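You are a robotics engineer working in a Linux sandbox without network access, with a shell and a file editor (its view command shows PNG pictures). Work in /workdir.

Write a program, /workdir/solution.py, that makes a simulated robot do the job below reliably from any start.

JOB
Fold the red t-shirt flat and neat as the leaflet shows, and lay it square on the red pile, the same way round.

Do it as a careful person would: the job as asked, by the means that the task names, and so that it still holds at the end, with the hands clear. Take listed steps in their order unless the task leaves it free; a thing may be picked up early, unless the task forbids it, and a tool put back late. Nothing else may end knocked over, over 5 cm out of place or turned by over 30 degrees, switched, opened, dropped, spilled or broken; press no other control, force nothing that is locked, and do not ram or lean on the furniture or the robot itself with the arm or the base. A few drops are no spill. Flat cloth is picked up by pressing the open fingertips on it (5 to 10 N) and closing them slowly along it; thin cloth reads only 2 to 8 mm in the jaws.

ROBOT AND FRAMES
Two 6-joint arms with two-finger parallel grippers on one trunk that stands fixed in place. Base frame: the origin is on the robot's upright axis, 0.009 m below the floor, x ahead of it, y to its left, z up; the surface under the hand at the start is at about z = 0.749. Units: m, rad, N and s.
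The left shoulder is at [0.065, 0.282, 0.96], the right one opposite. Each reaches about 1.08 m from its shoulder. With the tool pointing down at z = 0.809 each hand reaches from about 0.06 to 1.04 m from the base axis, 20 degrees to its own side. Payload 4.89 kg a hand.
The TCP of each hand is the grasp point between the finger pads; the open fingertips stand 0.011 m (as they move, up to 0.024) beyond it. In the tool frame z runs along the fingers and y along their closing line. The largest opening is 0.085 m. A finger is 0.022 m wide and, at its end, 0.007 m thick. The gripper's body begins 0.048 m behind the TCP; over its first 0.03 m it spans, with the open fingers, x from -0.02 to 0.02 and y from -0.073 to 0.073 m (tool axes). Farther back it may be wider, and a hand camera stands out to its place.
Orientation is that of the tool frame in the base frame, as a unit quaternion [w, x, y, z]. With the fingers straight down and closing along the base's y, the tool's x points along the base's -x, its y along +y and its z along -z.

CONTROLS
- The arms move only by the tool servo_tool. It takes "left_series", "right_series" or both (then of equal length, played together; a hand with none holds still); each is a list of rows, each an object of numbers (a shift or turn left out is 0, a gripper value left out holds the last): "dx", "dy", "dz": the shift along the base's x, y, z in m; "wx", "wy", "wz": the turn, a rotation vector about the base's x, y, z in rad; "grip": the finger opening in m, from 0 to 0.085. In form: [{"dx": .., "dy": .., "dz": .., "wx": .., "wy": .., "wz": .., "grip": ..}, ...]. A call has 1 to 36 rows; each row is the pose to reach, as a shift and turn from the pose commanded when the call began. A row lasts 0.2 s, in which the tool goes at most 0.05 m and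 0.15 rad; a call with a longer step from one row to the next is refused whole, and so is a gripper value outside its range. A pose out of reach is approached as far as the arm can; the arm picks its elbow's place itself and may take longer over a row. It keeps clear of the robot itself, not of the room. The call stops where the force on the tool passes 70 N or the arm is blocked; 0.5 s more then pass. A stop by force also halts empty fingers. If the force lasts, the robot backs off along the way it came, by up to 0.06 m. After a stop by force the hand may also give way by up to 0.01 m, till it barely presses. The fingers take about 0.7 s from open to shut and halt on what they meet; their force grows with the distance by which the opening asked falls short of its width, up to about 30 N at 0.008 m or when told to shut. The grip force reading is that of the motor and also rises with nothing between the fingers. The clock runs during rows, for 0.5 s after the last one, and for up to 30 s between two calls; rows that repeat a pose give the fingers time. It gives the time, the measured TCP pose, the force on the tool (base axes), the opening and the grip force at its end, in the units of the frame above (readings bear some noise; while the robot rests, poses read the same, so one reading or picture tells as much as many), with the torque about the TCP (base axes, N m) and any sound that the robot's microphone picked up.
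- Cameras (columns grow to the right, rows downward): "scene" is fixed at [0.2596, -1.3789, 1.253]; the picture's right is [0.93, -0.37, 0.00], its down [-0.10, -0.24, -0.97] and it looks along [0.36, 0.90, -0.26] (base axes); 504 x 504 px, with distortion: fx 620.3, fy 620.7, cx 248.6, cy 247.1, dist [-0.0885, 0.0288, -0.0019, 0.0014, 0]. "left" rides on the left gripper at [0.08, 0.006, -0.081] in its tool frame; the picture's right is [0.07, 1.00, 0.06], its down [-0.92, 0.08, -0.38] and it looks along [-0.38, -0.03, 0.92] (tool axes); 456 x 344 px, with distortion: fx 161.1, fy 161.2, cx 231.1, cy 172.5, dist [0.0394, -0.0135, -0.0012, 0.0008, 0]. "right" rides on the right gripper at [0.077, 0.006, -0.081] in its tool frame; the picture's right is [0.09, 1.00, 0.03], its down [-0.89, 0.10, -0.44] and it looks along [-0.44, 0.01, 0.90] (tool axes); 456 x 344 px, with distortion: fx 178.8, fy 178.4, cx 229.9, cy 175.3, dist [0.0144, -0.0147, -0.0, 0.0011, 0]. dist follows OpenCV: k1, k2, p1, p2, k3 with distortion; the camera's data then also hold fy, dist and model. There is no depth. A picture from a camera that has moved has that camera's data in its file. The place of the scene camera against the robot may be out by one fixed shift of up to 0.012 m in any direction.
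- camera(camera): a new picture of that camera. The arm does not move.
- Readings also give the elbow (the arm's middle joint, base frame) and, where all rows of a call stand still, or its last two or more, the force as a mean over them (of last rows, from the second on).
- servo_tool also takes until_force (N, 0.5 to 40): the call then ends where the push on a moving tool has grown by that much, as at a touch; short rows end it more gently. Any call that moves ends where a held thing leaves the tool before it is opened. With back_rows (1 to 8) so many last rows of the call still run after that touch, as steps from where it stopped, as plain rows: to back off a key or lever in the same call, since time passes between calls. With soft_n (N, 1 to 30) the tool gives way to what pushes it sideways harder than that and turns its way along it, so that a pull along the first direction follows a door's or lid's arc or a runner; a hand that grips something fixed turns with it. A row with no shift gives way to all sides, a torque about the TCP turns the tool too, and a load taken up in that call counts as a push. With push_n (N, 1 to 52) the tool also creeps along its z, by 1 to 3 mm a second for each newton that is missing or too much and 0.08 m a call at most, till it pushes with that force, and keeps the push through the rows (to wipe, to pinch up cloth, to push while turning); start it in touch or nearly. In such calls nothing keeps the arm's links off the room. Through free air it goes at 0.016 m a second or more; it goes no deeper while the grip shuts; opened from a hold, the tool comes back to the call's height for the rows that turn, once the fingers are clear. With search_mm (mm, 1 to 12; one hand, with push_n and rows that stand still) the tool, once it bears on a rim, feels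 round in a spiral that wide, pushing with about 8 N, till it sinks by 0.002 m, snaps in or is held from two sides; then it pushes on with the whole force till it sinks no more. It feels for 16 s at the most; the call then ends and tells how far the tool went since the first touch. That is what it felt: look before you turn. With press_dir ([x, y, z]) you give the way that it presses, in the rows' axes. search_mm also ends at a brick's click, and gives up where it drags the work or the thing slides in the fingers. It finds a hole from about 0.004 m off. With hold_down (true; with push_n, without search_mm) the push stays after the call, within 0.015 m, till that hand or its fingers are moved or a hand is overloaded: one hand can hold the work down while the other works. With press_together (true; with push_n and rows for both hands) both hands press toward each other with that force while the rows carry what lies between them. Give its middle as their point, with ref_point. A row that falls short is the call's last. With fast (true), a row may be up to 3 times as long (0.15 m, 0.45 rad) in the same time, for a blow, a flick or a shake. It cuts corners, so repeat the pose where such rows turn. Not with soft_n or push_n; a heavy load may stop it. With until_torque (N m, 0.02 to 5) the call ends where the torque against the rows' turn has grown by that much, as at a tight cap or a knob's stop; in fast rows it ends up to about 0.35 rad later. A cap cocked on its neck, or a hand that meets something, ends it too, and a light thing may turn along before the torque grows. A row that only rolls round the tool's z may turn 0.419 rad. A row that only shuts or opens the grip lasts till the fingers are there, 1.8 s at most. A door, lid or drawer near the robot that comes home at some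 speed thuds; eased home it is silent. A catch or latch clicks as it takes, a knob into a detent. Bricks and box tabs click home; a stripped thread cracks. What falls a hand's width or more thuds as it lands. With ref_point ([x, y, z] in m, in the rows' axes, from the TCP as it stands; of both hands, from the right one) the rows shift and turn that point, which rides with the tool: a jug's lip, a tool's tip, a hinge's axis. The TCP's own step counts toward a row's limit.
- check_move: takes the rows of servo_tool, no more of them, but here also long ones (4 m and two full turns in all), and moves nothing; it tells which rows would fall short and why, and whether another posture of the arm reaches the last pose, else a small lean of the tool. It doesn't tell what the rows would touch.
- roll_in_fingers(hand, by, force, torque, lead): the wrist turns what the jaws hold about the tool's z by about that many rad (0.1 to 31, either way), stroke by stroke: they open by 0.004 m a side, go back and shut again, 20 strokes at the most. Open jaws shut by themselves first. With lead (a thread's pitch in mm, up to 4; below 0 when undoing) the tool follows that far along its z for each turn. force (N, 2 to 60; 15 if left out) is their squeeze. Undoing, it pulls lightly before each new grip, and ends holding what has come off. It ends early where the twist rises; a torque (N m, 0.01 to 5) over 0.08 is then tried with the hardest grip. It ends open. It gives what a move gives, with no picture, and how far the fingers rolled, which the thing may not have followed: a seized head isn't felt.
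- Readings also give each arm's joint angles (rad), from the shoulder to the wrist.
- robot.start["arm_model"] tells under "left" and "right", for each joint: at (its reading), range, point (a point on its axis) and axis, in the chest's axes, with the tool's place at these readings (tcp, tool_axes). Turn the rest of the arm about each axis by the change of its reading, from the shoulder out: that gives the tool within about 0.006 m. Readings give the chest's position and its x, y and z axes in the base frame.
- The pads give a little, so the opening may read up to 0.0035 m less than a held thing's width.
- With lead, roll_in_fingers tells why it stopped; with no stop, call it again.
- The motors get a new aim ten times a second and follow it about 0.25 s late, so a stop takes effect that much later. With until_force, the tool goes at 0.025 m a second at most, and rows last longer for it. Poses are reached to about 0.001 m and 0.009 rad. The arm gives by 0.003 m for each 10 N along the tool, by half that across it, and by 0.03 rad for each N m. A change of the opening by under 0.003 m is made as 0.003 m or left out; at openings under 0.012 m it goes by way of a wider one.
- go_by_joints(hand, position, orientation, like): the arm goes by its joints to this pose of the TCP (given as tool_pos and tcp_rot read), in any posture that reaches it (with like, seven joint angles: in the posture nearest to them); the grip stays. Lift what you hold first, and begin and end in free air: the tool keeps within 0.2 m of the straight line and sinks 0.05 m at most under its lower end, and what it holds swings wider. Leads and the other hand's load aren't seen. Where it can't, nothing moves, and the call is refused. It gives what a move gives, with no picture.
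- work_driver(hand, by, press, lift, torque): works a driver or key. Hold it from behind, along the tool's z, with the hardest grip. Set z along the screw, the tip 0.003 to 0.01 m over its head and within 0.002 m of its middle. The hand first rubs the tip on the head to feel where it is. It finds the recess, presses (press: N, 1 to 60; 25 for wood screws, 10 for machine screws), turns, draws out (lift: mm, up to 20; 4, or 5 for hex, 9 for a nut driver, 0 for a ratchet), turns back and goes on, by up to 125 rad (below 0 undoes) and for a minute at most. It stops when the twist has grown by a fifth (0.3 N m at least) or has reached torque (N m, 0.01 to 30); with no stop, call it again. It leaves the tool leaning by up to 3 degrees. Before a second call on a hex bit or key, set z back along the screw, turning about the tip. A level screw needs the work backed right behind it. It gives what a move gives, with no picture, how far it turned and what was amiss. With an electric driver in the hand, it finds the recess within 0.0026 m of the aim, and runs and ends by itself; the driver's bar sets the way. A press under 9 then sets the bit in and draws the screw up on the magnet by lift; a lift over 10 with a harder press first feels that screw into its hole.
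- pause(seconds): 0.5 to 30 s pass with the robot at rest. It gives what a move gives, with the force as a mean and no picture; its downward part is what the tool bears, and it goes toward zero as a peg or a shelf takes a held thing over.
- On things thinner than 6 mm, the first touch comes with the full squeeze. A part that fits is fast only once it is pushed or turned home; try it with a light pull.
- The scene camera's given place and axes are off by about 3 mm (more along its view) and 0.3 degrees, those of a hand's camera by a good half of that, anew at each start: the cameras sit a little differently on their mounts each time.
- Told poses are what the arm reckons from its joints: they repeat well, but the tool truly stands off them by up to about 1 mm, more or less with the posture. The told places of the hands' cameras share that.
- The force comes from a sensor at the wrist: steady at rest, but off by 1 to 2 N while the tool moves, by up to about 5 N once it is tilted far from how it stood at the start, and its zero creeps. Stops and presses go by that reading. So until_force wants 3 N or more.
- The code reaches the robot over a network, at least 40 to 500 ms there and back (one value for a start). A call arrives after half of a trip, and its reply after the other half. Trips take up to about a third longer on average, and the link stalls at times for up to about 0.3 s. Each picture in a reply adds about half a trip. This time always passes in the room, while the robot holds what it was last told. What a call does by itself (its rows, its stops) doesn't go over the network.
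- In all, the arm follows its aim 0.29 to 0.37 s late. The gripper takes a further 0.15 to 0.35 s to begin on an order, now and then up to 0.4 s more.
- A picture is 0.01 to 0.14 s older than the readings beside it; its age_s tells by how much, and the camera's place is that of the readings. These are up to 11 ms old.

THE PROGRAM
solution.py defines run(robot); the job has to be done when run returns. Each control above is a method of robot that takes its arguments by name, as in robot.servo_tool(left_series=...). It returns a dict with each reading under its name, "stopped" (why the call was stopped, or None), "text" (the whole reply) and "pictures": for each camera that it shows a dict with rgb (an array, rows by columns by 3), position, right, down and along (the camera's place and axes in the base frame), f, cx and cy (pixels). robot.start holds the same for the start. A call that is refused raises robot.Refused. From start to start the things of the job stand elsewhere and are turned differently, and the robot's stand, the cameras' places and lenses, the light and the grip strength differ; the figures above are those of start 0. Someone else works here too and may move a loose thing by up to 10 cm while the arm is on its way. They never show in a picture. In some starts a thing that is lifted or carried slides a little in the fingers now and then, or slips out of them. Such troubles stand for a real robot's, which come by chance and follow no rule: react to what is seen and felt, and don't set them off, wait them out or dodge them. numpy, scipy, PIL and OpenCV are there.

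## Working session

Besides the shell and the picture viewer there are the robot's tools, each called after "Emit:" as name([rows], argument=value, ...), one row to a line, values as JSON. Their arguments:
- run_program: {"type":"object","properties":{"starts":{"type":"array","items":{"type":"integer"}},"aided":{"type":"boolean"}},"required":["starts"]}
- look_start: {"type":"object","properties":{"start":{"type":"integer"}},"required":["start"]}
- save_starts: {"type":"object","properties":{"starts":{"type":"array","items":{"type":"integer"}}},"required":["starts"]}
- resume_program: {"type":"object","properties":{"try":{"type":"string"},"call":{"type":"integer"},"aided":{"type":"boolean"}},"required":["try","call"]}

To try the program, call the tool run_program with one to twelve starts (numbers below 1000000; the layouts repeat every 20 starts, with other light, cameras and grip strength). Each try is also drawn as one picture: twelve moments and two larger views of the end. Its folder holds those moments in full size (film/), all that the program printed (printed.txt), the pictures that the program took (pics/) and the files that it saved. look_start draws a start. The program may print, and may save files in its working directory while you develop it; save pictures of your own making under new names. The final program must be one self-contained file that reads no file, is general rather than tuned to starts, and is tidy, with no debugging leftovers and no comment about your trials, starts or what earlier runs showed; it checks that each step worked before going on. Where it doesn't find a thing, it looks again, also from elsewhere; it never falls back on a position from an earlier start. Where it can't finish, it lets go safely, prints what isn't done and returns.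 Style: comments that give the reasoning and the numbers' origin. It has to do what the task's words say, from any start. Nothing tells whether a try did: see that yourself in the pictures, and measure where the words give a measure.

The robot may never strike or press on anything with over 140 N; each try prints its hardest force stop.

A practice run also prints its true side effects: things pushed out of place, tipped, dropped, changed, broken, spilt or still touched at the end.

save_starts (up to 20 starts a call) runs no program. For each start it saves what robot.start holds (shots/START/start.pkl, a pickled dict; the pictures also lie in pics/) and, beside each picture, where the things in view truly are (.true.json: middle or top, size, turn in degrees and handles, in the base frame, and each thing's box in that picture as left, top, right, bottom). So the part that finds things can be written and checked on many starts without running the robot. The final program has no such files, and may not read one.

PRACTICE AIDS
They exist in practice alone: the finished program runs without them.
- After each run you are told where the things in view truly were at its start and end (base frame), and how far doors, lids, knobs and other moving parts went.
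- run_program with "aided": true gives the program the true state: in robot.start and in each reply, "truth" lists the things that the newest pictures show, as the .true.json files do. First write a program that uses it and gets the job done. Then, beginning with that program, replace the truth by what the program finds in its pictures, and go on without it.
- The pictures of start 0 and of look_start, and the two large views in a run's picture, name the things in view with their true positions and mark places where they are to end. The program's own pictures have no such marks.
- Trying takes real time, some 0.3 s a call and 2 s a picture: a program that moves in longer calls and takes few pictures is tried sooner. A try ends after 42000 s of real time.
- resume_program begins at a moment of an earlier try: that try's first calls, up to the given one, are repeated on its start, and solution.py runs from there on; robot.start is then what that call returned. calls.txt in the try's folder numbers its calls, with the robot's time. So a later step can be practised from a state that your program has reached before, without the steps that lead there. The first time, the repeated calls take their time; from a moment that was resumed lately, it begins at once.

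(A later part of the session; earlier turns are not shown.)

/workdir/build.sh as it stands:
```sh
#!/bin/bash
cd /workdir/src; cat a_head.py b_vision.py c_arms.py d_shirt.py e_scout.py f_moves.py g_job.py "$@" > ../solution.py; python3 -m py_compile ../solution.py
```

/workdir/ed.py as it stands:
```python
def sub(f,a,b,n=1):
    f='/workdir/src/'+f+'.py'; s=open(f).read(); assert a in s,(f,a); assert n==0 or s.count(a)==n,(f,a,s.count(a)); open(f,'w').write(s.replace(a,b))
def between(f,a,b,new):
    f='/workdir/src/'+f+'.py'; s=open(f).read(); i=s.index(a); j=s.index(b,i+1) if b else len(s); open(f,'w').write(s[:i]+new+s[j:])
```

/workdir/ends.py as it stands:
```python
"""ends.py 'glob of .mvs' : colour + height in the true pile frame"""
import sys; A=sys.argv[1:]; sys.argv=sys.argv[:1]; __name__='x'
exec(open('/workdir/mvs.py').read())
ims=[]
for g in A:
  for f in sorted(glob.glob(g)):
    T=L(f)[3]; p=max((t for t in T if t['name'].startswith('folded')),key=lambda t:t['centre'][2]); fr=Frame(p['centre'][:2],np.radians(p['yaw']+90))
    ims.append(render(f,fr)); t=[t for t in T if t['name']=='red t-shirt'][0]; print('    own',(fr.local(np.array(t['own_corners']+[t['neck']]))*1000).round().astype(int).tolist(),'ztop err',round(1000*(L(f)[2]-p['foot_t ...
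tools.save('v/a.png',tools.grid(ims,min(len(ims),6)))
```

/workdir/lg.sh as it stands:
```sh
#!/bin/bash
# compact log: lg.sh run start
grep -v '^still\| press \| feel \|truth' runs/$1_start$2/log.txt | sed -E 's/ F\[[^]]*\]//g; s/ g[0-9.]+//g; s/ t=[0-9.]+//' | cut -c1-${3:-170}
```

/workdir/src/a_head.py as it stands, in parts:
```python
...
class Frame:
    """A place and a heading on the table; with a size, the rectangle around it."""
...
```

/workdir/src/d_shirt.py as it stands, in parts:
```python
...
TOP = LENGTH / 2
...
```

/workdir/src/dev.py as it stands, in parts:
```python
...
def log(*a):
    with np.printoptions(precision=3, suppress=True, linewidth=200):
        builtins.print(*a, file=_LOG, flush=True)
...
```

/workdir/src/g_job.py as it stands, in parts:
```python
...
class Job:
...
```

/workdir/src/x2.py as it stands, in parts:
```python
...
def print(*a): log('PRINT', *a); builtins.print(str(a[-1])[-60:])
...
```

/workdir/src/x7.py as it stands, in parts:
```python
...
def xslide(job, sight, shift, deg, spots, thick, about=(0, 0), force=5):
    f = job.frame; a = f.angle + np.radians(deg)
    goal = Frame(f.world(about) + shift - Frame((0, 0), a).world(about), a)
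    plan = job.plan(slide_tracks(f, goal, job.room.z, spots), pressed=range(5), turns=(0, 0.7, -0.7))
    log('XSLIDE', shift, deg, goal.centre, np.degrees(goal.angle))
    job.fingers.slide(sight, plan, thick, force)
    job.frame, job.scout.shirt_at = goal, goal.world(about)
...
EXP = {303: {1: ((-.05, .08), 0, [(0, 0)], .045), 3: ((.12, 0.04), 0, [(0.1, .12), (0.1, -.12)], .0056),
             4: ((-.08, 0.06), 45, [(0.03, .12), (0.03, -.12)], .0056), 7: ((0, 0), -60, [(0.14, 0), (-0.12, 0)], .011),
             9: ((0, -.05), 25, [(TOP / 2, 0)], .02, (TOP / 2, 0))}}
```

```bash
cd /workdir && python3 - <<'E'
from ed import *
between('x7','_step = Job.step','Job.take_off_pile','''_rec = Job.recognise
class Again(Exception): pass
def _xrec(self, sight):
    state = _rec(self, sight); todo = EXP.get(START, [])
    k = -1 if not state else len(state[0]) + state[1]
    while todo and todo[0][0] < k: todo.pop(0)
    if todo and todo[0][0] == k:
        if k < 0: self.frame = Frame(sight.centre, 0)
        try: xslide(self, sight, *todo.pop(0)[1:])
        except Setback as e:
            log('XFAIL', e)
            if 'cannot reach' in str(e): return state
            raise
        raise Again
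    return state
Job.recognise = _xrec
_step = Job.step
def _xstep(self):
    try: return _step(self)
    except Again: return False
Job.step = _xstep
''')
between('x7','EXP = {',None,'''EXP = {303: [(0, (.1, 0.04), 0, [(0.1, .12), (0.1, -.12)], .0056),
             (0, (-.08, 0.06), 45, [(0.03, .12), (0.03, -.12)], .0056)],
       305: [(-1, (-.05, .08), 0, [(0, 0)], .045), (2, (0, 0), -45, [(0.14, 0), (-0.12, 0)], .011),
             (3, (0.04, -.05), 45, [(TOP / 2, 0)], .02, (TOP / 2, 0))]}
LIMIT = 2700
''')
E
cat > stands.py <<'E'
import json,glob,sys,numpy as np
for s in sys.argv[1:]:
    T={}
    for f in glob.glob(f'/workdir/shots/{s}/pics/*.true.json'):
        d=json.load(open(f)); d=d if isinstance(d,list) else d.get('things',d)
        for t in d:
            if 'shirt' in t['name']: T[t['name']]=t
    print(s,*[f"{k[:6]} {v['centre'][:2]} {v.get('yaw','')}" for k,v in sorted(T.items())])
E
python3 stands.py $(seq 300 319); ./build.sh dev.py x2.py x7.py; (python3 mock.py 203 303 & python3 mock.py 205 305; wait) | cut -c1-200; grep -h '>>\|XSL\|XFAIL\|PRINT\|neat\|On the\|Trying\|Not done' mk/m_start30[35]/log.txt | cut -c1-60 | tr '\n' '|'
```

```text
300 folded [0.683, -0.46] -108.0 red t- [0.692, 0.063] 
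301 folded [0.625, -0.427] -83.0 red t- [0.685, -0.056]  shirt  [0.971, -0.42] -81.0
302 folded [0.507, -0.556] -100.0 red t- [0.557, 0.053]  shirt  [0.795, -0.409] -91.0
303 red t- [0.813, -0.036] 
304 folded [0.53, -0.441] -62.0 red t- [0.583, -0.032]  shirt  [0.858, -0.415] -83.0
305 folded [0.628, -0.403] -123.0 red t- [0.678, 0.024]  shirt  [0.925, -0.476] -96.0
306 folded [0.61, -0.477] -104.0 red t- [0.69, -0.044]  shirt  [0.925, -0.469] -90.0
307 folded [0.6, -0.43] -115.0 red t- [0.911, -0.066]  shirt  [0.816, -0.642] -128.0
308 folded [0.643, -0.444] -74.0 red t- [0.624, 0.07]  shirt  [0.913, -0.302] -91.0
309 folded [0.556, -0.526] -110.0 red t- [0.675, -0.092]  shirt  [0.88, -0.494] -86.0
310 folded [0.516, -0.226] -122.0 red t- [0.592, 0.119]  shirt  [0.82, -0.272] -92.0
311 folded [0.567, -0.519] -79.0 red t- [0.634, -0.038] 
312 folded [0.467, -0.556] -100.0 red t- [0.638, -0.065]  shirt  [0.797, -0.592] -89.0
313 folded [0.61, -0.459] -95.0 red t- [0.687, 0.023] 
314 folded [0.576, -0.371] -101.0 red t- [0.685, 0.025]  shirt  [0.916, -0.4] -93.0
315 folded [0.527, -0.468] -112.0 red t- [0.64, 0.009]  shirt  [0.824, -0.36] -95.0
316 folded [0.606, -0.505] -73.0 red t- [0.644, -0.017] 
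317 folded [0.642, -0.499] -102.0 red t- [0.638, -0.033] 
318 folded [0.494, -0.535] -98.0 red t- [0.619, -0.051]  shirt  [0.818, -0.487] -92.0
319 red t- [0.982, 0.033] 
room 205 sim 305 awake 102 cpu 52 on pile [-0.119 -0.105] [0.124 0.102]
room 203 sim 282 awake 93 cpu 58 on pile [-0.122 -0.105] [0.119 0.105]
>> shake_out cpu=2|>> lay_by_hem cpu=9|XSLIDE (0.1, 0.04) 0 [0.738 0.087] 181.47005611353455|XSLIDE (-0.08, 0.06) 45 [0.658 0.147] 226.5206601396501|>> fold_side cpu=35|>> fold_side cpu=36|>> fold_hem cpu=38|>> bring_within_reach cpu=38|>> fold_hem cpu=54|>> put_on_pile cpu=55|On the pile: the print is 5 mm off, a corner juts out by 8 m|neat True|XSLIDE (-0.05, 0.08) 0 [0.621 0.104] 0.0|>> shake_out cpu=3|>> lay_by_hem cpu=10|>> fold_side cpu=26|>> fold_side cpu=27|XSLIDE (0, 0) -45 [0.65  0.067] 132.11077962423545|>> fold_hem cpu=30|>> bring_within_reach cpu=30|>> fold_hem cpu=45|XSLIDE (0.04, -0.05) 45 [0.736 0.225] 176.88549359861844|>> put_on_pile cpu=48|On the pile: the print is 9 mm off, a corner juts out by 9 m|neat True|
```

```bash
cd /workdir && sed -i 's/EXP = {303/EXP = {306/' src/x7.py && ./build.sh dev.py x2.py x7.py
```

```text
(no output)
```

Emit:
run_program(starts=[300,304,305,306,309,314], aided=true)

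```text
start 300: the program ran to its end; ended at 464 s after 203 calls; force stops 0; side effects: none; picture: runs/027_start300/film.png
truly, at the start (base frame, m): red t-shirt middle [0.692, 0.063, 0.765], its own corners (two of the hem, then the upper outer ends) [[0.622, 0.102, 0.737], [0.674, 0.038, 0.74], [0.66, -0.017, 0.736], [0.66, 0.163, 0.736]], the middle of its top edge [0.782, 0.015, 0.745], 18% lying open; folded red t-shirt middle [0.683, -0.454, 0.787], turned -109.0 degrees; folded red t-shirt middle [0.683, -0.46, 0.766], turned -108.0 degrees
truly, at the end (base frame, m): red t-shirt middle [0.686, -0.424, 0.811], its own corners (two of the hem, then the upper outer ends) [[0.797, -0.425, 0.809], [0.755, -0.515, 0.818], [0.732, -0.444, 0.803], [0.724, -0.454, 0.812]], the middle of its top edge [0.801, -0.466, 0.798], 29% lying open; folded red t-shirt middle [0.688, -0.425, 0.787], turned -108.0 degrees; folded red t-shirt middle [0.688, -0.432, 0.766], turned -107.0 degrees; shirt leaflet middle [0.995, -0.419, 0.868], turned -84.0 degrees; folded red t-shirt middle [0.685, -0.422, 0.746], turned -110.0 degrees
a hand has missed some layers of the crease
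a hand has missed some layers of the crease
he pile: the print is 16 mm off, a corner juts out by 17 mm.
the pile could not be pushed back to its place

start 304: the program ran to its end; ended at 350 s after 135 calls; force stops 0; side effects: none; picture: runs/027_start304/film.png
truly, at the start (base frame, m): red t-shirt middle [0.583, -0.032, 0.771], its own corners (two of the hem, then the upper outer ends) [[0.506, -0.01, 0.742], [0.571, -0.06, 0.745], [0.569, -0.117, 0.742], [0.529, 0.059, 0.742]], the middle of its top edge [0.682, -0.058, 0.75], 17% lying open; folded red t-shirt middle [0.522, -0.444, 0.792], turned -60.0 degrees; folded red t-shirt middle [0.528, -0.449, 0.772], turned -59.0 degrees; folded red t-shirt middle [0.53, -0.441, 0.751], turned -62.0 degrees; shirt leaflet middle [0.858, -0.415, 0.873], turned -83.0 degrees
truly, at the end (base frame, m): red t-shirt middle [0.51, -0.447, 0.818], its own corners (two of the hem, then the upper outer ends) [[0.577, -0.381, 0.815], [0.626, -0.445, 0.819], [0.543, -0.4, 0.821], [0.524, -0.431, 0.813]], the middle of its top edge [0.628, -0.39, 0.803], 28% lying open; folded red t-shirt middle [0.522, -0.444, 0.792], turned -60.0 degrees; folded red t-shirt middle [0.528, -0.449, 0.772], turned -59.0 degrees; folded red t-shirt middle [0.53, -0.441, 0.751], turned -62.0 degrees
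he pile: the print is 13 mm off, a corner juts out by 10 mm.

start 305: the program ran to its end; ended at 423 s after 199 calls; force stops 0; side effects: none; picture: runs/027_start305/film.png
truly, at the start (base frame, m): red t-shirt middle [0.678, 0.024, 0.777], its own corners (two of the hem, then the upper outer ends) [[0.6, 0.046, 0.749], [0.666, -0.004, 0.752], [0.665, -0.061, 0.748], [0.624, 0.114, 0.748]], the middle of its top edge [0.777, -0.002, 0.757], 18% lying open; folded red t-shirt middle [0.621, -0.402, 0.799], turned -122.0 degrees; folded red t-shirt middle [0.62, -0.405, 0.778], turned -121.0 degrees; folded red t-shirt middle [0.628, -0.403, 0.758], turned -123.0 degrees; shirt leaflet middle [0.925, -0.476, 0.88], turned -96.0 degrees
truly, at the end (base frame, m): red t-shirt middle [0.616, -0.4, 0.823], its own corners (two of the hem, then the upper outer ends) [[0.727, -0.427, 0.818], [0.673, -0.515, 0.814], [0.669, -0.409, 0.819], [0.643, -0.444, 0.828]], the middle of its top edge [0.715, -0.474, 0.812], 28% lying open; folded red t-shirt middle [0.621, -0.402, 0.799], turned -122.0 degrees; folded red t-shirt middle [0.62, -0.405, 0.778], turned -121.0 degrees; folded red t-shirt middle [0.628, -0.403, 0.758], turned -123.0 degrees
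the fingertips met nothing
ng left the tool; the commanded pose is now the measured one
the pile: the print is 8 mm off, a corner juts out by 14 mm.

start 306: the program ran to its end; ended at 682 s after 235 calls; force stops 0; side effects: none; picture: runs/027_start306/film.png
truly, at the start (base frame, m): red t-shirt middle [0.69, -0.044, 0.768], its own corners (two of the hem, then the upper outer ends) [[0.629, 0.009, 0.739], [0.667, -0.065, 0.742], [0.642, -0.116, 0.739], [0.679, 0.061, 0.739]], the middle of its top edge [0.768, -0.109, 0.747], 18% lying open; folded red t-shirt middle [0.603, -0.466, 0.79], turned -103.0 degrees; folded red t-shirt middle [0.603, -0.481, 0.769], turned -102.0 degrees; folded red t-shirt middle [0.61, -0.477, 0.748], turned -104.0 degrees; shirt leaflet middle [0.925, -0.469, 0.871], turned -90.0 degrees
truly, at the end (base frame, m): red t-shirt middle [0.651, -0.074, 0.75], its own corners (two of the hem, then the upper outer ends) [[0.632, -0.2, 0.74], [0.646, -0.192, 0.747], [0.727, -0.055, 0.748], [0.592, -0.038, 0.766]], the middle of its top edge [0.632, -0.185, 0.739], 27% lying open; folded red t-shirt middle [0.603, -0.466, 0.79], turned -103.0 degrees; shirt leaflet middle [0.925, -0.469, 0.871], turned -90.0 degrees; folded red t-shirt middle [0.603, -0.481, 0.769], turned -102.0 degrees; folded red t-shirt middle [0.61, -0.477, 0.748], turned -104.0 degrees
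a hand has missed some layers of the crease
time

start 309: the program ran to its end; ended at 382 s after 152 calls; force stops 0; side effects: none; picture: runs/027_start309/film.png
truly, at the start (base frame, m): red t-shirt middle [0.675, -0.092, 0.771], its own corners (two of the hem, then the upper outer ends) [[0.609, -0.046, 0.743], [0.655, -0.115, 0.746], [0.634, -0.168, 0.743], [0.654, 0.011, 0.743]], the middle of its top edge [0.76, -0.15, 0.751], 18% lying open; folded red t-shirt middle [0.549, -0.517, 0.793], turned -108.0 degrees; shirt leaflet middle [0.88, -0.494, 0.874], turned -86.0 degrees; folded red t-shirt middle [0.549, -0.532, 0.772], turned -107.0 degrees; folded red t-shirt middle [0.556, -0.526, 0.752], turned -110.0 degrees
truly, at the end (base frame, m): red t-shirt middle [0.524, -0.499, 0.817], its own corners (two of the hem, then the upper outer ends) [[0.645, -0.504, 0.812], [0.61, -0.608, 0.814], [0.528, -0.582, 0.813], [0.565, -0.468, 0.818]], the middle of its top edge [0.639, -0.536, 0.806], 27% lying open; folded red t-shirt middle [0.531, -0.499, 0.793], turned -108.0 degrees; folded red t-shirt middle [0.53, -0.515, 0.772], turned -107.0 degrees; folded red t-shirt middle [0.538, -0.509, 0.752], turned -110.0 degrees; shirt leaflet middle [0.88, -0.494, 0.874], turned -86.0 degrees
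he pile: the print is 10 mm off, a corner juts out by 13 mm.
the pile could not be pushed back to its place

start 314: the program ran to its end; ended at 565 s after 219 calls; force stops 0; side effects: none; picture: runs/027_start314/film.png
truly, at the start (base frame, m): red t-shirt middle [0.685, 0.025, 0.766], its own corners (two of the hem, then the upper outer ends) [[0.606, 0.012, 0.738], [0.687, -0.005, 0.74], [0.709, -0.058, 0.737], [0.598, 0.084, 0.737]], the middle of its top edge [0.786, 0.044, 0.746], 18% lying open; folded red t-shirt middle [0.568, -0.361, 0.788], turned -100.0 degrees; folded red t-shirt middle [0.569, -0.376, 0.767], turned -99.0 degrees; folded red t-shirt middle [0.576, -0.371, 0.747], turned -101.0 degrees; shirt leaflet middle [0.916, -0.4, 0.869], turned -93.0 degrees
truly, at the end (base frame, m): red t-shirt middle [0.554, -0.36, 0.814], its own corners (two of the hem, then the upper outer ends) [[0.669, -0.339, 0.806], [0.626, -0.436, 0.827], [0.582, -0.367, 0.803], [0.607, -0.364, 0.807]], the middle of its top edge [0.675, -0.388, 0.8], 27% lying open; folded red t-shirt middle [0.568, -0.361, 0.788], turned -100.0 degrees; folded red t-shirt middle [0.569, -0.376, 0.767], turned -99.0 degrees; folded red t-shirt middle [0.576, -0.371, 0.747], turned -101.0 degrees
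the pile: the print is 8 mm off, a corner juts out by 18 mm.
```

```bash
cd /workdir; ls runs | tail -14; for s in 300 304 305 306 309 314; do echo "== $s"; grep -h '>>\|PRINT\|XSL\|XFAIL' runs/027_start$s/log.txt | cut -c1-70 | tr '\n' '|' | sed 's/ cpu=[0-9]*//g' | cut -c1-1100; echo; done; python3 ends.py 'runs/027*/end*.mvs' | cut -c1-200
```

```text
023_start122
024_start122
025_start200
025_start203
025_start205
025_start208
025_start210
025_start212
027_start300
027_start304
027_start305
027_start306
027_start309
027_start314
== 300
>> shake_out|>> lay_by_hem|>> fold_side|>> fold_side|>> fold_hem|>> put_on_pile|>> draw_pile|PRINT Trying again: a hand has missed some layers of the crease|>> put_down|>> put_on_pile|PRINT Trying again: a hand has missed some layers of the crease|>> put_down|>> put_on_pile|PRINT On the pile: the print is 16 mm off, a corner juts out by 17 mm.|>> push_pile_back|PRINT Not done the pile could not be pushed back to its place|

== 304
>> shake_out|>> lay_by_hem|>> fold_side|>> fold_side|>> fold_hem|>> put_on_pile|PRINT On the pile: the print is 13 mm off, a corner juts out by 10 mm.|

== 305
XSLIDE (-0.05, 0.08) 0 [0.623 0.107] 0.0|XFAIL the fingertips met nothing|PRINT Trying again: the fingertips met nothing|>> put_down|PRINT Trying again: stopped in row 5 (left hand): the held thing left |>> put_down|>> shake_out|>> lay_by_hem|>> fold_side|>> fold_side|XSLIDE (0, 0) -45 [0.659 0.026] 133.63185031782035|>> fold_hem|>> bring_within_reach|>> fold_hem|XSLIDE (0.04, -0.05) 45 [0.722 0.161] 166.041504954213|>> put_on_pile|PRINT On the pile: the print is 8 mm off, a corner juts out by 14 mm.|

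== 306
>> shake_out|>> lay_by_hem|XSLIDE (0.1, 0.04) 0 [0.8   0.134] 196.70424891973093|>> lay_by_hem|>> shake_out|>> lay_by_hem|XSLIDE (-0.08, 0.06) 45 [0.654 0.126] 33.652668351584886|>> shake_out|>> lay_by_hem|>> fold_side|>> fold_side|>> fold_hem|>> bring_within_reach|>> fold_hem|>> put_on_pile|PRINT Trying again: a hand has missed some layers of the crease|>> put_down|PRINT Not done time|

== 309
>> shake_out|>> lay_by_hem|>> fold_side|>> fold_side|>> fold_hem|>> bring_within_reach|>> fold_hem|>> put_on_pile|>> draw_pile|PRINT On the pile: the print is 10 mm off, a corner juts out by 13 mm.|>> push_pile_back|PRINT Not done the pile could not be pushed back to its place|

== 314
>> shake_out|>> lay_by_hem|>> lay_by_hem|>> shake_out|>> shake_out|>> lay_by_hem|>> lay_by_hem|>> fold_side|>> fold_side|>> fold_hem|>> bring_within_reach|>> fold_hem|>> put_on_pile|PRINT On the pile: the print is 8 mm off, a corner juts out by 18 mm.|

runs/027_start300/end.mvs height pct 5/50/90/99 [18. 27. 34. 37.] 38 [[-111, -96], [98, -113], [108, 111], [-110, 95]]
    own [[103, 35], [92, -64], [48, -4], [43, -16], [120, -3]] ztop err -3
runs/027_start304/end.mvs height pct 5/50/90/99 [13. 30. 37. 42.] 41 [[-114, 95], [-117, -85], [106, -99], [87, 102]]
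    own [[79, 27], [90, -53], [40, 28], [8, 10], [119, -6]] ztop err -2
runs/027_start305/end.mvs height pct 5/50/90/99 [13. 27. 34. 39.] 42 [[-115, -95], [87, -114], [103, 101], [-109, 95]]
    own [[103, 35], [104, -68], [44, 19], [41, -24], [118, -11]] ztop err -4
runs/027_start309/end.mvs height pct 5/50/90/99 [16. 28. 31. 36.] 35 [[-114, -93], [97, -113], [106, 101], [-112, 94]]
    own [[110, 30], [109, -79], [23, -80], [23, 40], [114, -2]] ztop err -3
runs/027_start314/end.mvs height pct 5/50/90/99 [18. 28. 36. 40.] 41 [[-117, -92], [93, -98], [89, 102], [-117, 92]]
    own [[96, 39], [70, -64], [15, -3], [39, 4], [110, -8]] ztop err 0
```

View /workdir/v/a.png

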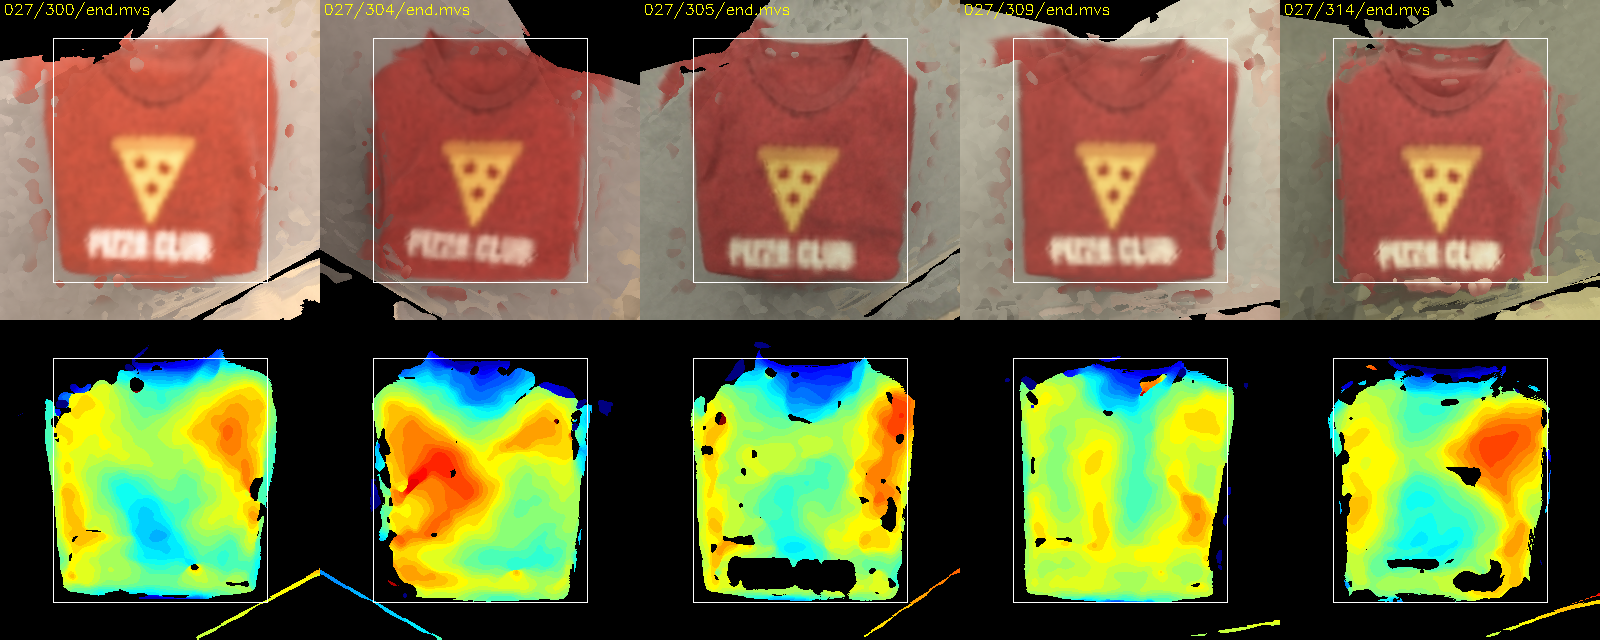

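```bash
cd /workdir && python3 sights.py 6 0.36 0.0024 'runs/027_start305/pk/*.sight' 'runs/027_start306/pk/*.sight'  'runs/027_start314/pk/*.sight'
```

```text
(no output)
```

View /workdir/v/a.png

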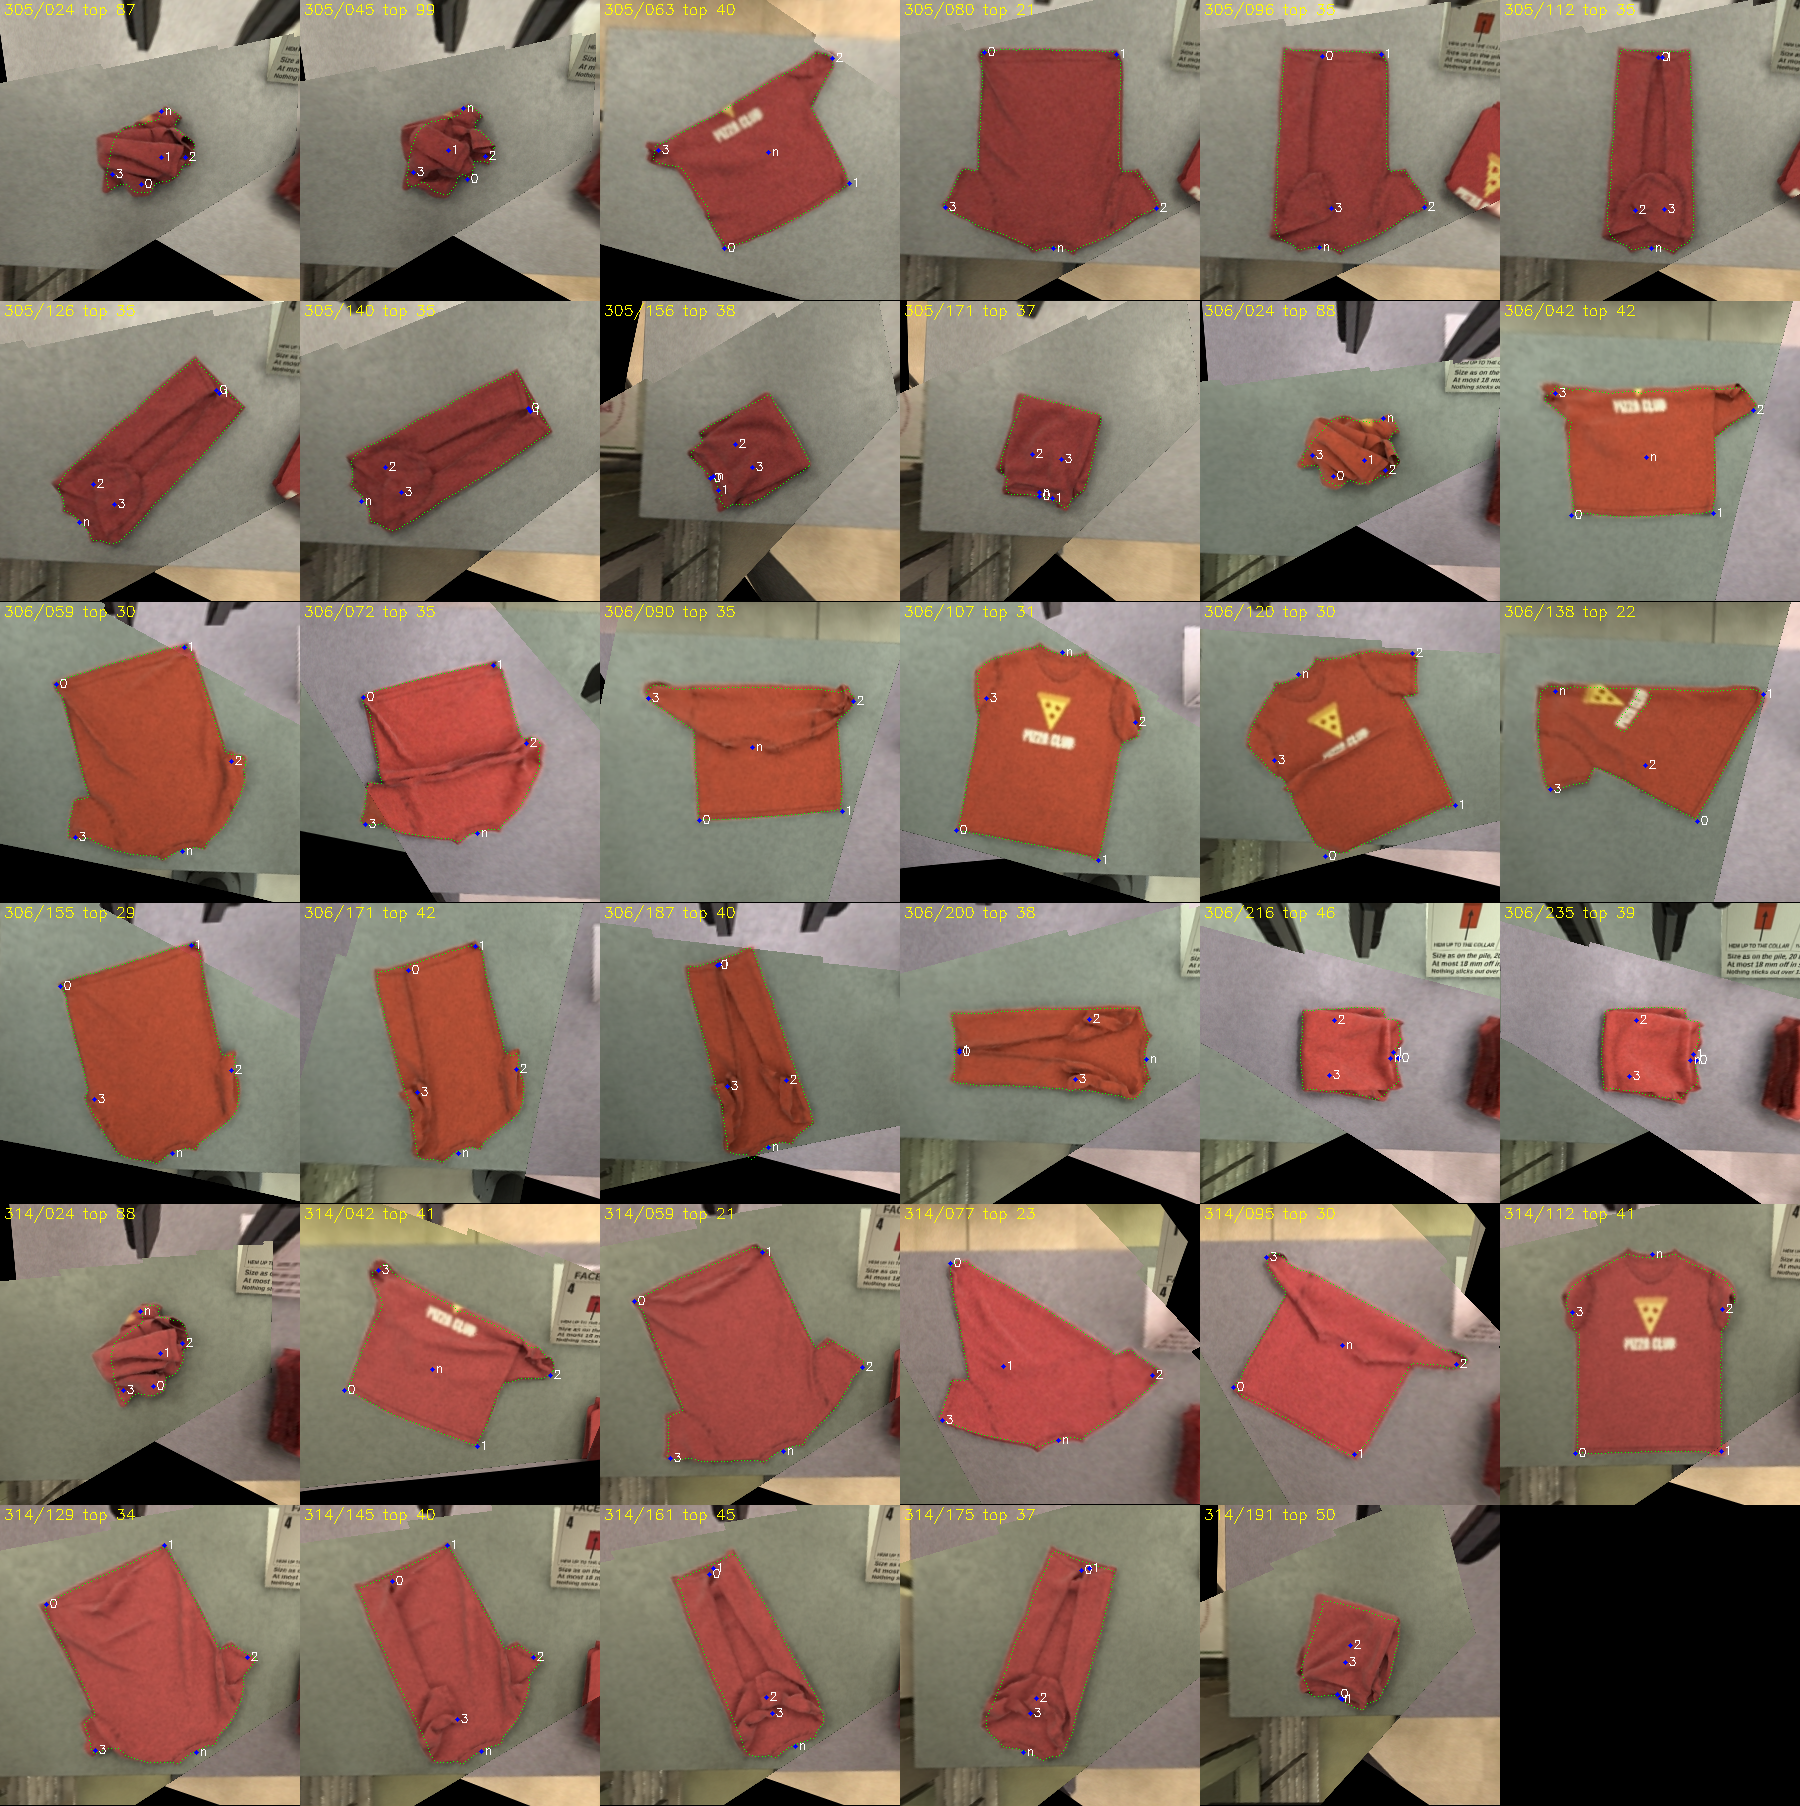

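```bash
cd /workdir && grep -h '^fit' runs/027_start*/log.txt | awk '{ for(i=1;i<=NF;i++) if ($i ~ /^0\.0[0-4]/ && $(i-1) ~ /e\)/) print }' | cut -c1-60 | tr '\n' '|'; echo; ./lg.sh 027 300 | sed -n '/put_on_pile/,$p' | cut -c1-150; ./lg.sh 027 309 | sed -n '/draw_pile/,$p' | cut -c1-150; for s in 304 305 306 314; do ./lg.sh 027 $s | sed -n '/put_on_pile/,$p' | grep pinch; done; grep -A16 XSLIDE runs/027_start305/log.txt | head -16 | cut -c1-150
```

```text
fit ((), False) 0.012 [0.633 0.089] 83.3|fit ((-1,), False) 0.025 [0.63  0.086] 83.0|fit ((1, -1), False) 0.006 [0.626 0.082] 82.3|fit ((1, -1), True) 0.023 [0.623 0.081] 78.5|fit ((1, -1), True) 0.025 [0.629 0.095] 78.2|fit ((1, -1), True) 0.024 [0.632 0.109] 78.7|fit ((), False) 0.016 [0.541 0.064] 139.8|fit ((1,), False) 0.013 [0.541 0.06 ] 139.2|fit ((-1,), False) 0.047 [0.589 0.118] 141.7|fit ((1, -1), False) 0.012 [0.543 0.059] 139.1|fit ((1, -1), True) 0.026 [0.541 0.054] 137.6|fit ((), False) 0.019 [0.653 0.031] 179.4|fit ((-1,), False) 0.02 [0.653 0.031] 180.1|fit ((1, -1), False) 0.013 [0.659 0.026] 178.6|fit ((1, -1), False) 0.015 [0.657 0.025] 134.4|fit ((1, -1), False) 0.014 [0.627 0.131] 119.9|fit ((1, -1), True) 0.024 [0.626 0.136] 121.0|fit ((1, -1), True) 0.023 [0.72 0.16] 164.9|fit ((), False) 0.019 [0.7   0.094] 196.7|fit ((), False) 0.016 [0.734 0.066] -11.3|fit ((), False) 0.016 [0.694 0.112] 195.6|fit ((1,), False) 0.049 [0.712 0.045] 194.3|fit ((-1,), False) 0.019 [0.693 0.118] 196.2|fit ((1, -1), False) 0.018 [0.696 0.114] 196.6|fit ((1, -1), False) 0.018 [0.656 0.051] 269.0|fit ((1, -1), True) 0.027 [0.657 0.045] 268.7|fit ((), False) 0.017 [0.652 0.119] 203.0|fit ((1,), False) 0.041 [0.688 0.043] 202.2|fit ((-1,), False) 0.021 [0.664 0.115] 204.0|fit ((1, -1), False) 0.01 [0.665 0.112] 203.2|fit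 ((1, -1), False) 0.009 [ 0.55  -0.044] 247.7|fit ((1, -1), True) 0.021 [ 0.546 -0.051] 248.2|fit ((), False) 0.022 [0.654 0.092] 204.3|fit ((), False) 0.008 [0.65  0.105] -0.7|fit ((), False) 0.016 [0.646 0.09 ] 206.3|fit ((-1,), False) 0.012 [0.644 0.095] 207.5|fit ((1, -1), False) 0.011 [0.649 0.094] 206.0|fit ((1, -1), False) 0.013 [0.643 0.168] 161.7|fit ((1, -1), True) 0.031 [0.637 0.172] 162.5|
>> put_on_pile cpu=54
pile 109 [ 0.684 -0.455] -18.9 [0.226 0.206] 0.0603 [([0.683, -0.454, 0.787], -19.0), ([0.683, -0.46, 0.766], -18.0), ([0.69, -0.453, 0.746], -21.0)]
>> draw_pile cpu=55
#112 [1107 +2.3] slide r:[0.645 -0.376 0.803] w0.0858 
#113 [1109 +1.1] slide r:[0.644 -0.375 0.879] w0.0847 
pile 115 [ 0.645 -0.378] -18.9 [0.226 0.206] 0.0603 [([0.644, -0.377, 0.787], -19.0), ([0.644, -0.383, 0.766], -18.0), ([0.651, -0.377, 0.746], -20.0)
#122 [1219 +2.7] pinch l:[0.712 0.099 0.767] w0.0046 r:[0.551 0.124 0.766] w0.0056 
PRINT Trying again: a hand has missed some layers of the crease
>> put_down cpu=64
#127 [1277 +3.7] let_go l:[0.716 0.094 0.887] w0.0304 r:[0.543 0.121 0.887] w0.0297 
sight 133 [0.647 0.212] 0.0467
fit ((1, -1), True) 0.025 [0.629 0.095] 78.2
>> put_on_pile cpu=65
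pile 135 [ 0.644 -0.378] -19.1 [0.225 0.206] 0.0603 [([0.644, -0.377, 0.787], -19.0), ([0.644, -0.383, 0.766], -18.0), ([0.651, -0.377, 0.746], -20.0)
#141 [1371 +2.6] pinch l:[0.716 0.109 0.767] w0.0038 r:[0.556 0.137 0.766] w0.0063 
PRINT Trying again: a hand has missed some layers of the crease
>> put_down cpu=66
#146 [1431 +4.2] let_go l:[0.727 0.103 0.886] w0.0301 r:[0.548 0.134 0.887] w0.0304 
sight 152 [0.65  0.225] 0.0466
fit ((1, -1), True) 0.024 [0.632 0.109] 78.7
>> put_on_pile cpu=67
pile 154 [ 0.644 -0.378] -19.4 [0.225 0.207] 0.0603 [([0.644, -0.377, 0.787], -19.0), ([0.644, -0.383, 0.766], -18.0), ([0.651, -0.377, 0.746], -20.0)
#160 [1519 +2.7] pinch l:[0.721 0.124 0.768] w0.0063 r:[0.561 0.149 0.766] w0.0063 
#161 [1567 +3.1] put_on_pile l:[0.751 0.288 1.055] w0.0059 r:[0.591 0.304 1.054] w0.0059 
#162 [1673 +7.6] put_on_pile l:[0.574 -0.269 0.838] w0.0053 r:[0.523 -0.421 0.839] w0.0059 
#165 [1707 +2.7] let_go l:[0.563 -0.255 0.959] w0.0304 r:[0.513 -0.425 0.963] w0.0301 
PRINT On the pile: the print is 16 mm off, a corner juts out by 17 mm.
neat True
>> push_pile_back cpu=68
#180 [1746 +4.5] push_pile_back l:[0.573 -0.354 0.76] w0.0851 
#181 [1748 +1.5] push_pile_back l:[0.553 -0.347 0.88] w0.0847 
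pile 183 [ 0.699 -0.396] -14.3 [0.241 0.232] 0.0853 [([0.698, -0.392, 0.787], -17.0), ([0.698, -0.4, 0.766], -16.0), ([0.695, -0.39, 0.746], -19.0)]
#185 [1768 +3.6] push_pile_back r:[0.721 -0.314 0.76] w0.0851 
#186 [1772 +1.5] push_pile_back r:[0.726 -0.29 0.875] w0.0851 
pile 188 [ 0.694 -0.423] -17.7 [0.241 0.231] 0.0853 [([0.69, -0.421, 0.787], -17.0), ([0.691, -0.429, 0.766], -16.0), ([0.687, -0.419, 0.746], -19.0)]
#190 [1783 +3.1] push_pile_back r:[0.728 -0.318 0.759] w0.0851 
#191 [1788 +1.4] push_pile_back r:[0.735 -0.293 0.875] w0.0851 
pile 193 [ 0.693 -0.426] -18.4 [0.242 0.231] 0.0853 [([0.689, -0.424, 0.787], -18.0), ([0.689, -0.431, 0.766], -17.0), ([0.686, -0.421, 0.746], -20.0)
#195 [1799 +3.1] push_pile_back r:[0.73 -0.317 0.758] w0.0851 
#196 [1802 +1.5] push_pile_back r:[0.737 -0.293 0.875] w0.0851 
pile 198 [ 0.69  -0.428] -16.7 [0.241 0.232] 0.0853 [([0.688, -0.425, 0.787], -18.0), ([0.688, -0.431, 0.766], -17.0), ([0.685, -0.421, 0.746], -20.0)
#200 [1812 +2.9] push_pile_back r:[0.724 -0.316 0.757] w0.0851 
#201 [1816 +1.5] push_pile_back r:[0.731 -0.292 0.874] w0.0851 
pile 203 [ 0.692 -0.428] -18.4 [0.241 0.231] 0.0853 [([0.688, -0.425, 0.787], -18.0), ([0.688, -0.432, 0.766], -17.0), ([0.685, -0.422, 0.746], -20.0)
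PRINT Not done the pile could not be pushed back to its place
>> draw_pile cpu=61
#125 [1386 +1.7] slide r:[0.528 -0.499 0.81] w0.0855 
#126 [1389 +1.3] slide r:[0.528 -0.499 0.887] w0.0849 
pile 128 [ 0.529 -0.501] -18.9 [0.224 0.206] 0.0593 [([0.531, -0.499, 0.793], -18.0), ([0.53, -0.515, 0.772], -17.0), ([0.538, -0.509, 0.752], -20.0)]
#134 [1477 +3.5] pinch l:[0.464 -0.052 0.772] w0.0084 r:[0.603 -0.102 0.773] w0.0081 
#135 [1518 +2.7] put_on_pile l:[0.401 -0.203 1.062] w0.0084 r:[0.541 -0.257 1.061] w0.0075 
#136 [1630 +7.7] put_on_pile l:[0.456 -0.396 0.844] w0.0072 r:[0.418 -0.54 0.845] w0.0072 
#139 [1677 +3.2] let_go l:[0.446 -0.382 0.965] w0.0303 r:[0.42 -0.547 0.969] w0.03 
PRINT On the pile: the print is 10 mm off, a corner juts out by 13 mm.
neat True
>> push_pile_back cpu=64
PRINT Not done the pile could not be pushed back to its place
#115 [1391 +3.1] pinch l:[0.57 0.134 0.774] w0.007 r:[0.474 0.02 0.772] w0.0067 
#179 [1710 +2.9] pinch l:[0.714 0.236 0.78] w0.0059 r:[0.675 0.096 0.778] w0.0068 
#224 [2652 +3.0] pinch l:[0.582 0.017 0.77] w0.006 r:[0.73 0.017 0.769] w0.0044 
#199 [2213 +2.9] pinch l:[0.631 0.252 0.768] w0.0072 r:[0.588 0.115 0.768] w0.0076 
XSLIDE (-0.05, 0.08) 0 [0.623 0.107] 0.0
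still 1.0 0.0
#27 [67 t=58.8 +1.8] press l:[0.674 0.027 0.803] F[-0.1 0.3 1.1] w0.0851 g0.2 
#28 [88 t=60.1 +1.3] press l:[0.674 0.027 0.8] F[0.0 0.4 1.0] w0.0851 g0.1 
#29 [113 t=61.5 +1.4] press l:[0.674 0.027 0.798] F[0.0 0.2 1.3] w0.0851 g0.5 
#30 [139 t=62.9 +1.4] press l:[0.673 0.026 0.794] F[-0.1 0.0 1.1] w0.0851 g0.1 
#31 [165 t=64.2 +1.3] press l:[0.673 0.027 0.792] F[-0.1 0.0 1.8] w0.0851 g0.1 
#32 [187 t=65.6 +1.4] press l:[0.674 0.027 0.789] F[0.0 0.0 1.5] w0.0851 g0.2 
XFAIL the fingertips met nothing
PRINT Trying again: the fingertips met nothing
#33   truth [[0.6, 0.046, 0.749], [0.666, -0.005, 0.75], [0.665, -0.061, 0.748], [0.624, 0.114, 0.748]] [0.778, -0.002, 0.757] 0.809 0.18
>> put_down cpu=8
#35 [258 t=69.2 +3.6] let_go l:[0.673 0.027 0.913] F[0.1 0.3 -0.9] w0.0299 g0.6 r:[0.48 -0.45 1.279] F[0.0 -0.2 -1.0] w0.0299 g0.0 
#36 [279 t=71.0 +1.8] go l:[0.675 0.052 1.056] F[-0.1 -0.2 -0.4] w0.0299 g0.1 r:[0.48 -0.45 1.232] F[-0.2 -0.5 -0.1] w0.0299 g0.2 row 5 (left hand): t
PRINT Trying again: stopped in row 5 (left hand): the held thing left the tool; the commanded pose is now the measured one
#37   truth [[0.61, -0.015, 0.749], [0.679, 0.031, 0.781], [0.665, -0.057, 0.748], [0.626, 0.114, 0.748]] [0.781, -0.005, 0.757] 0.847 0.17
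```

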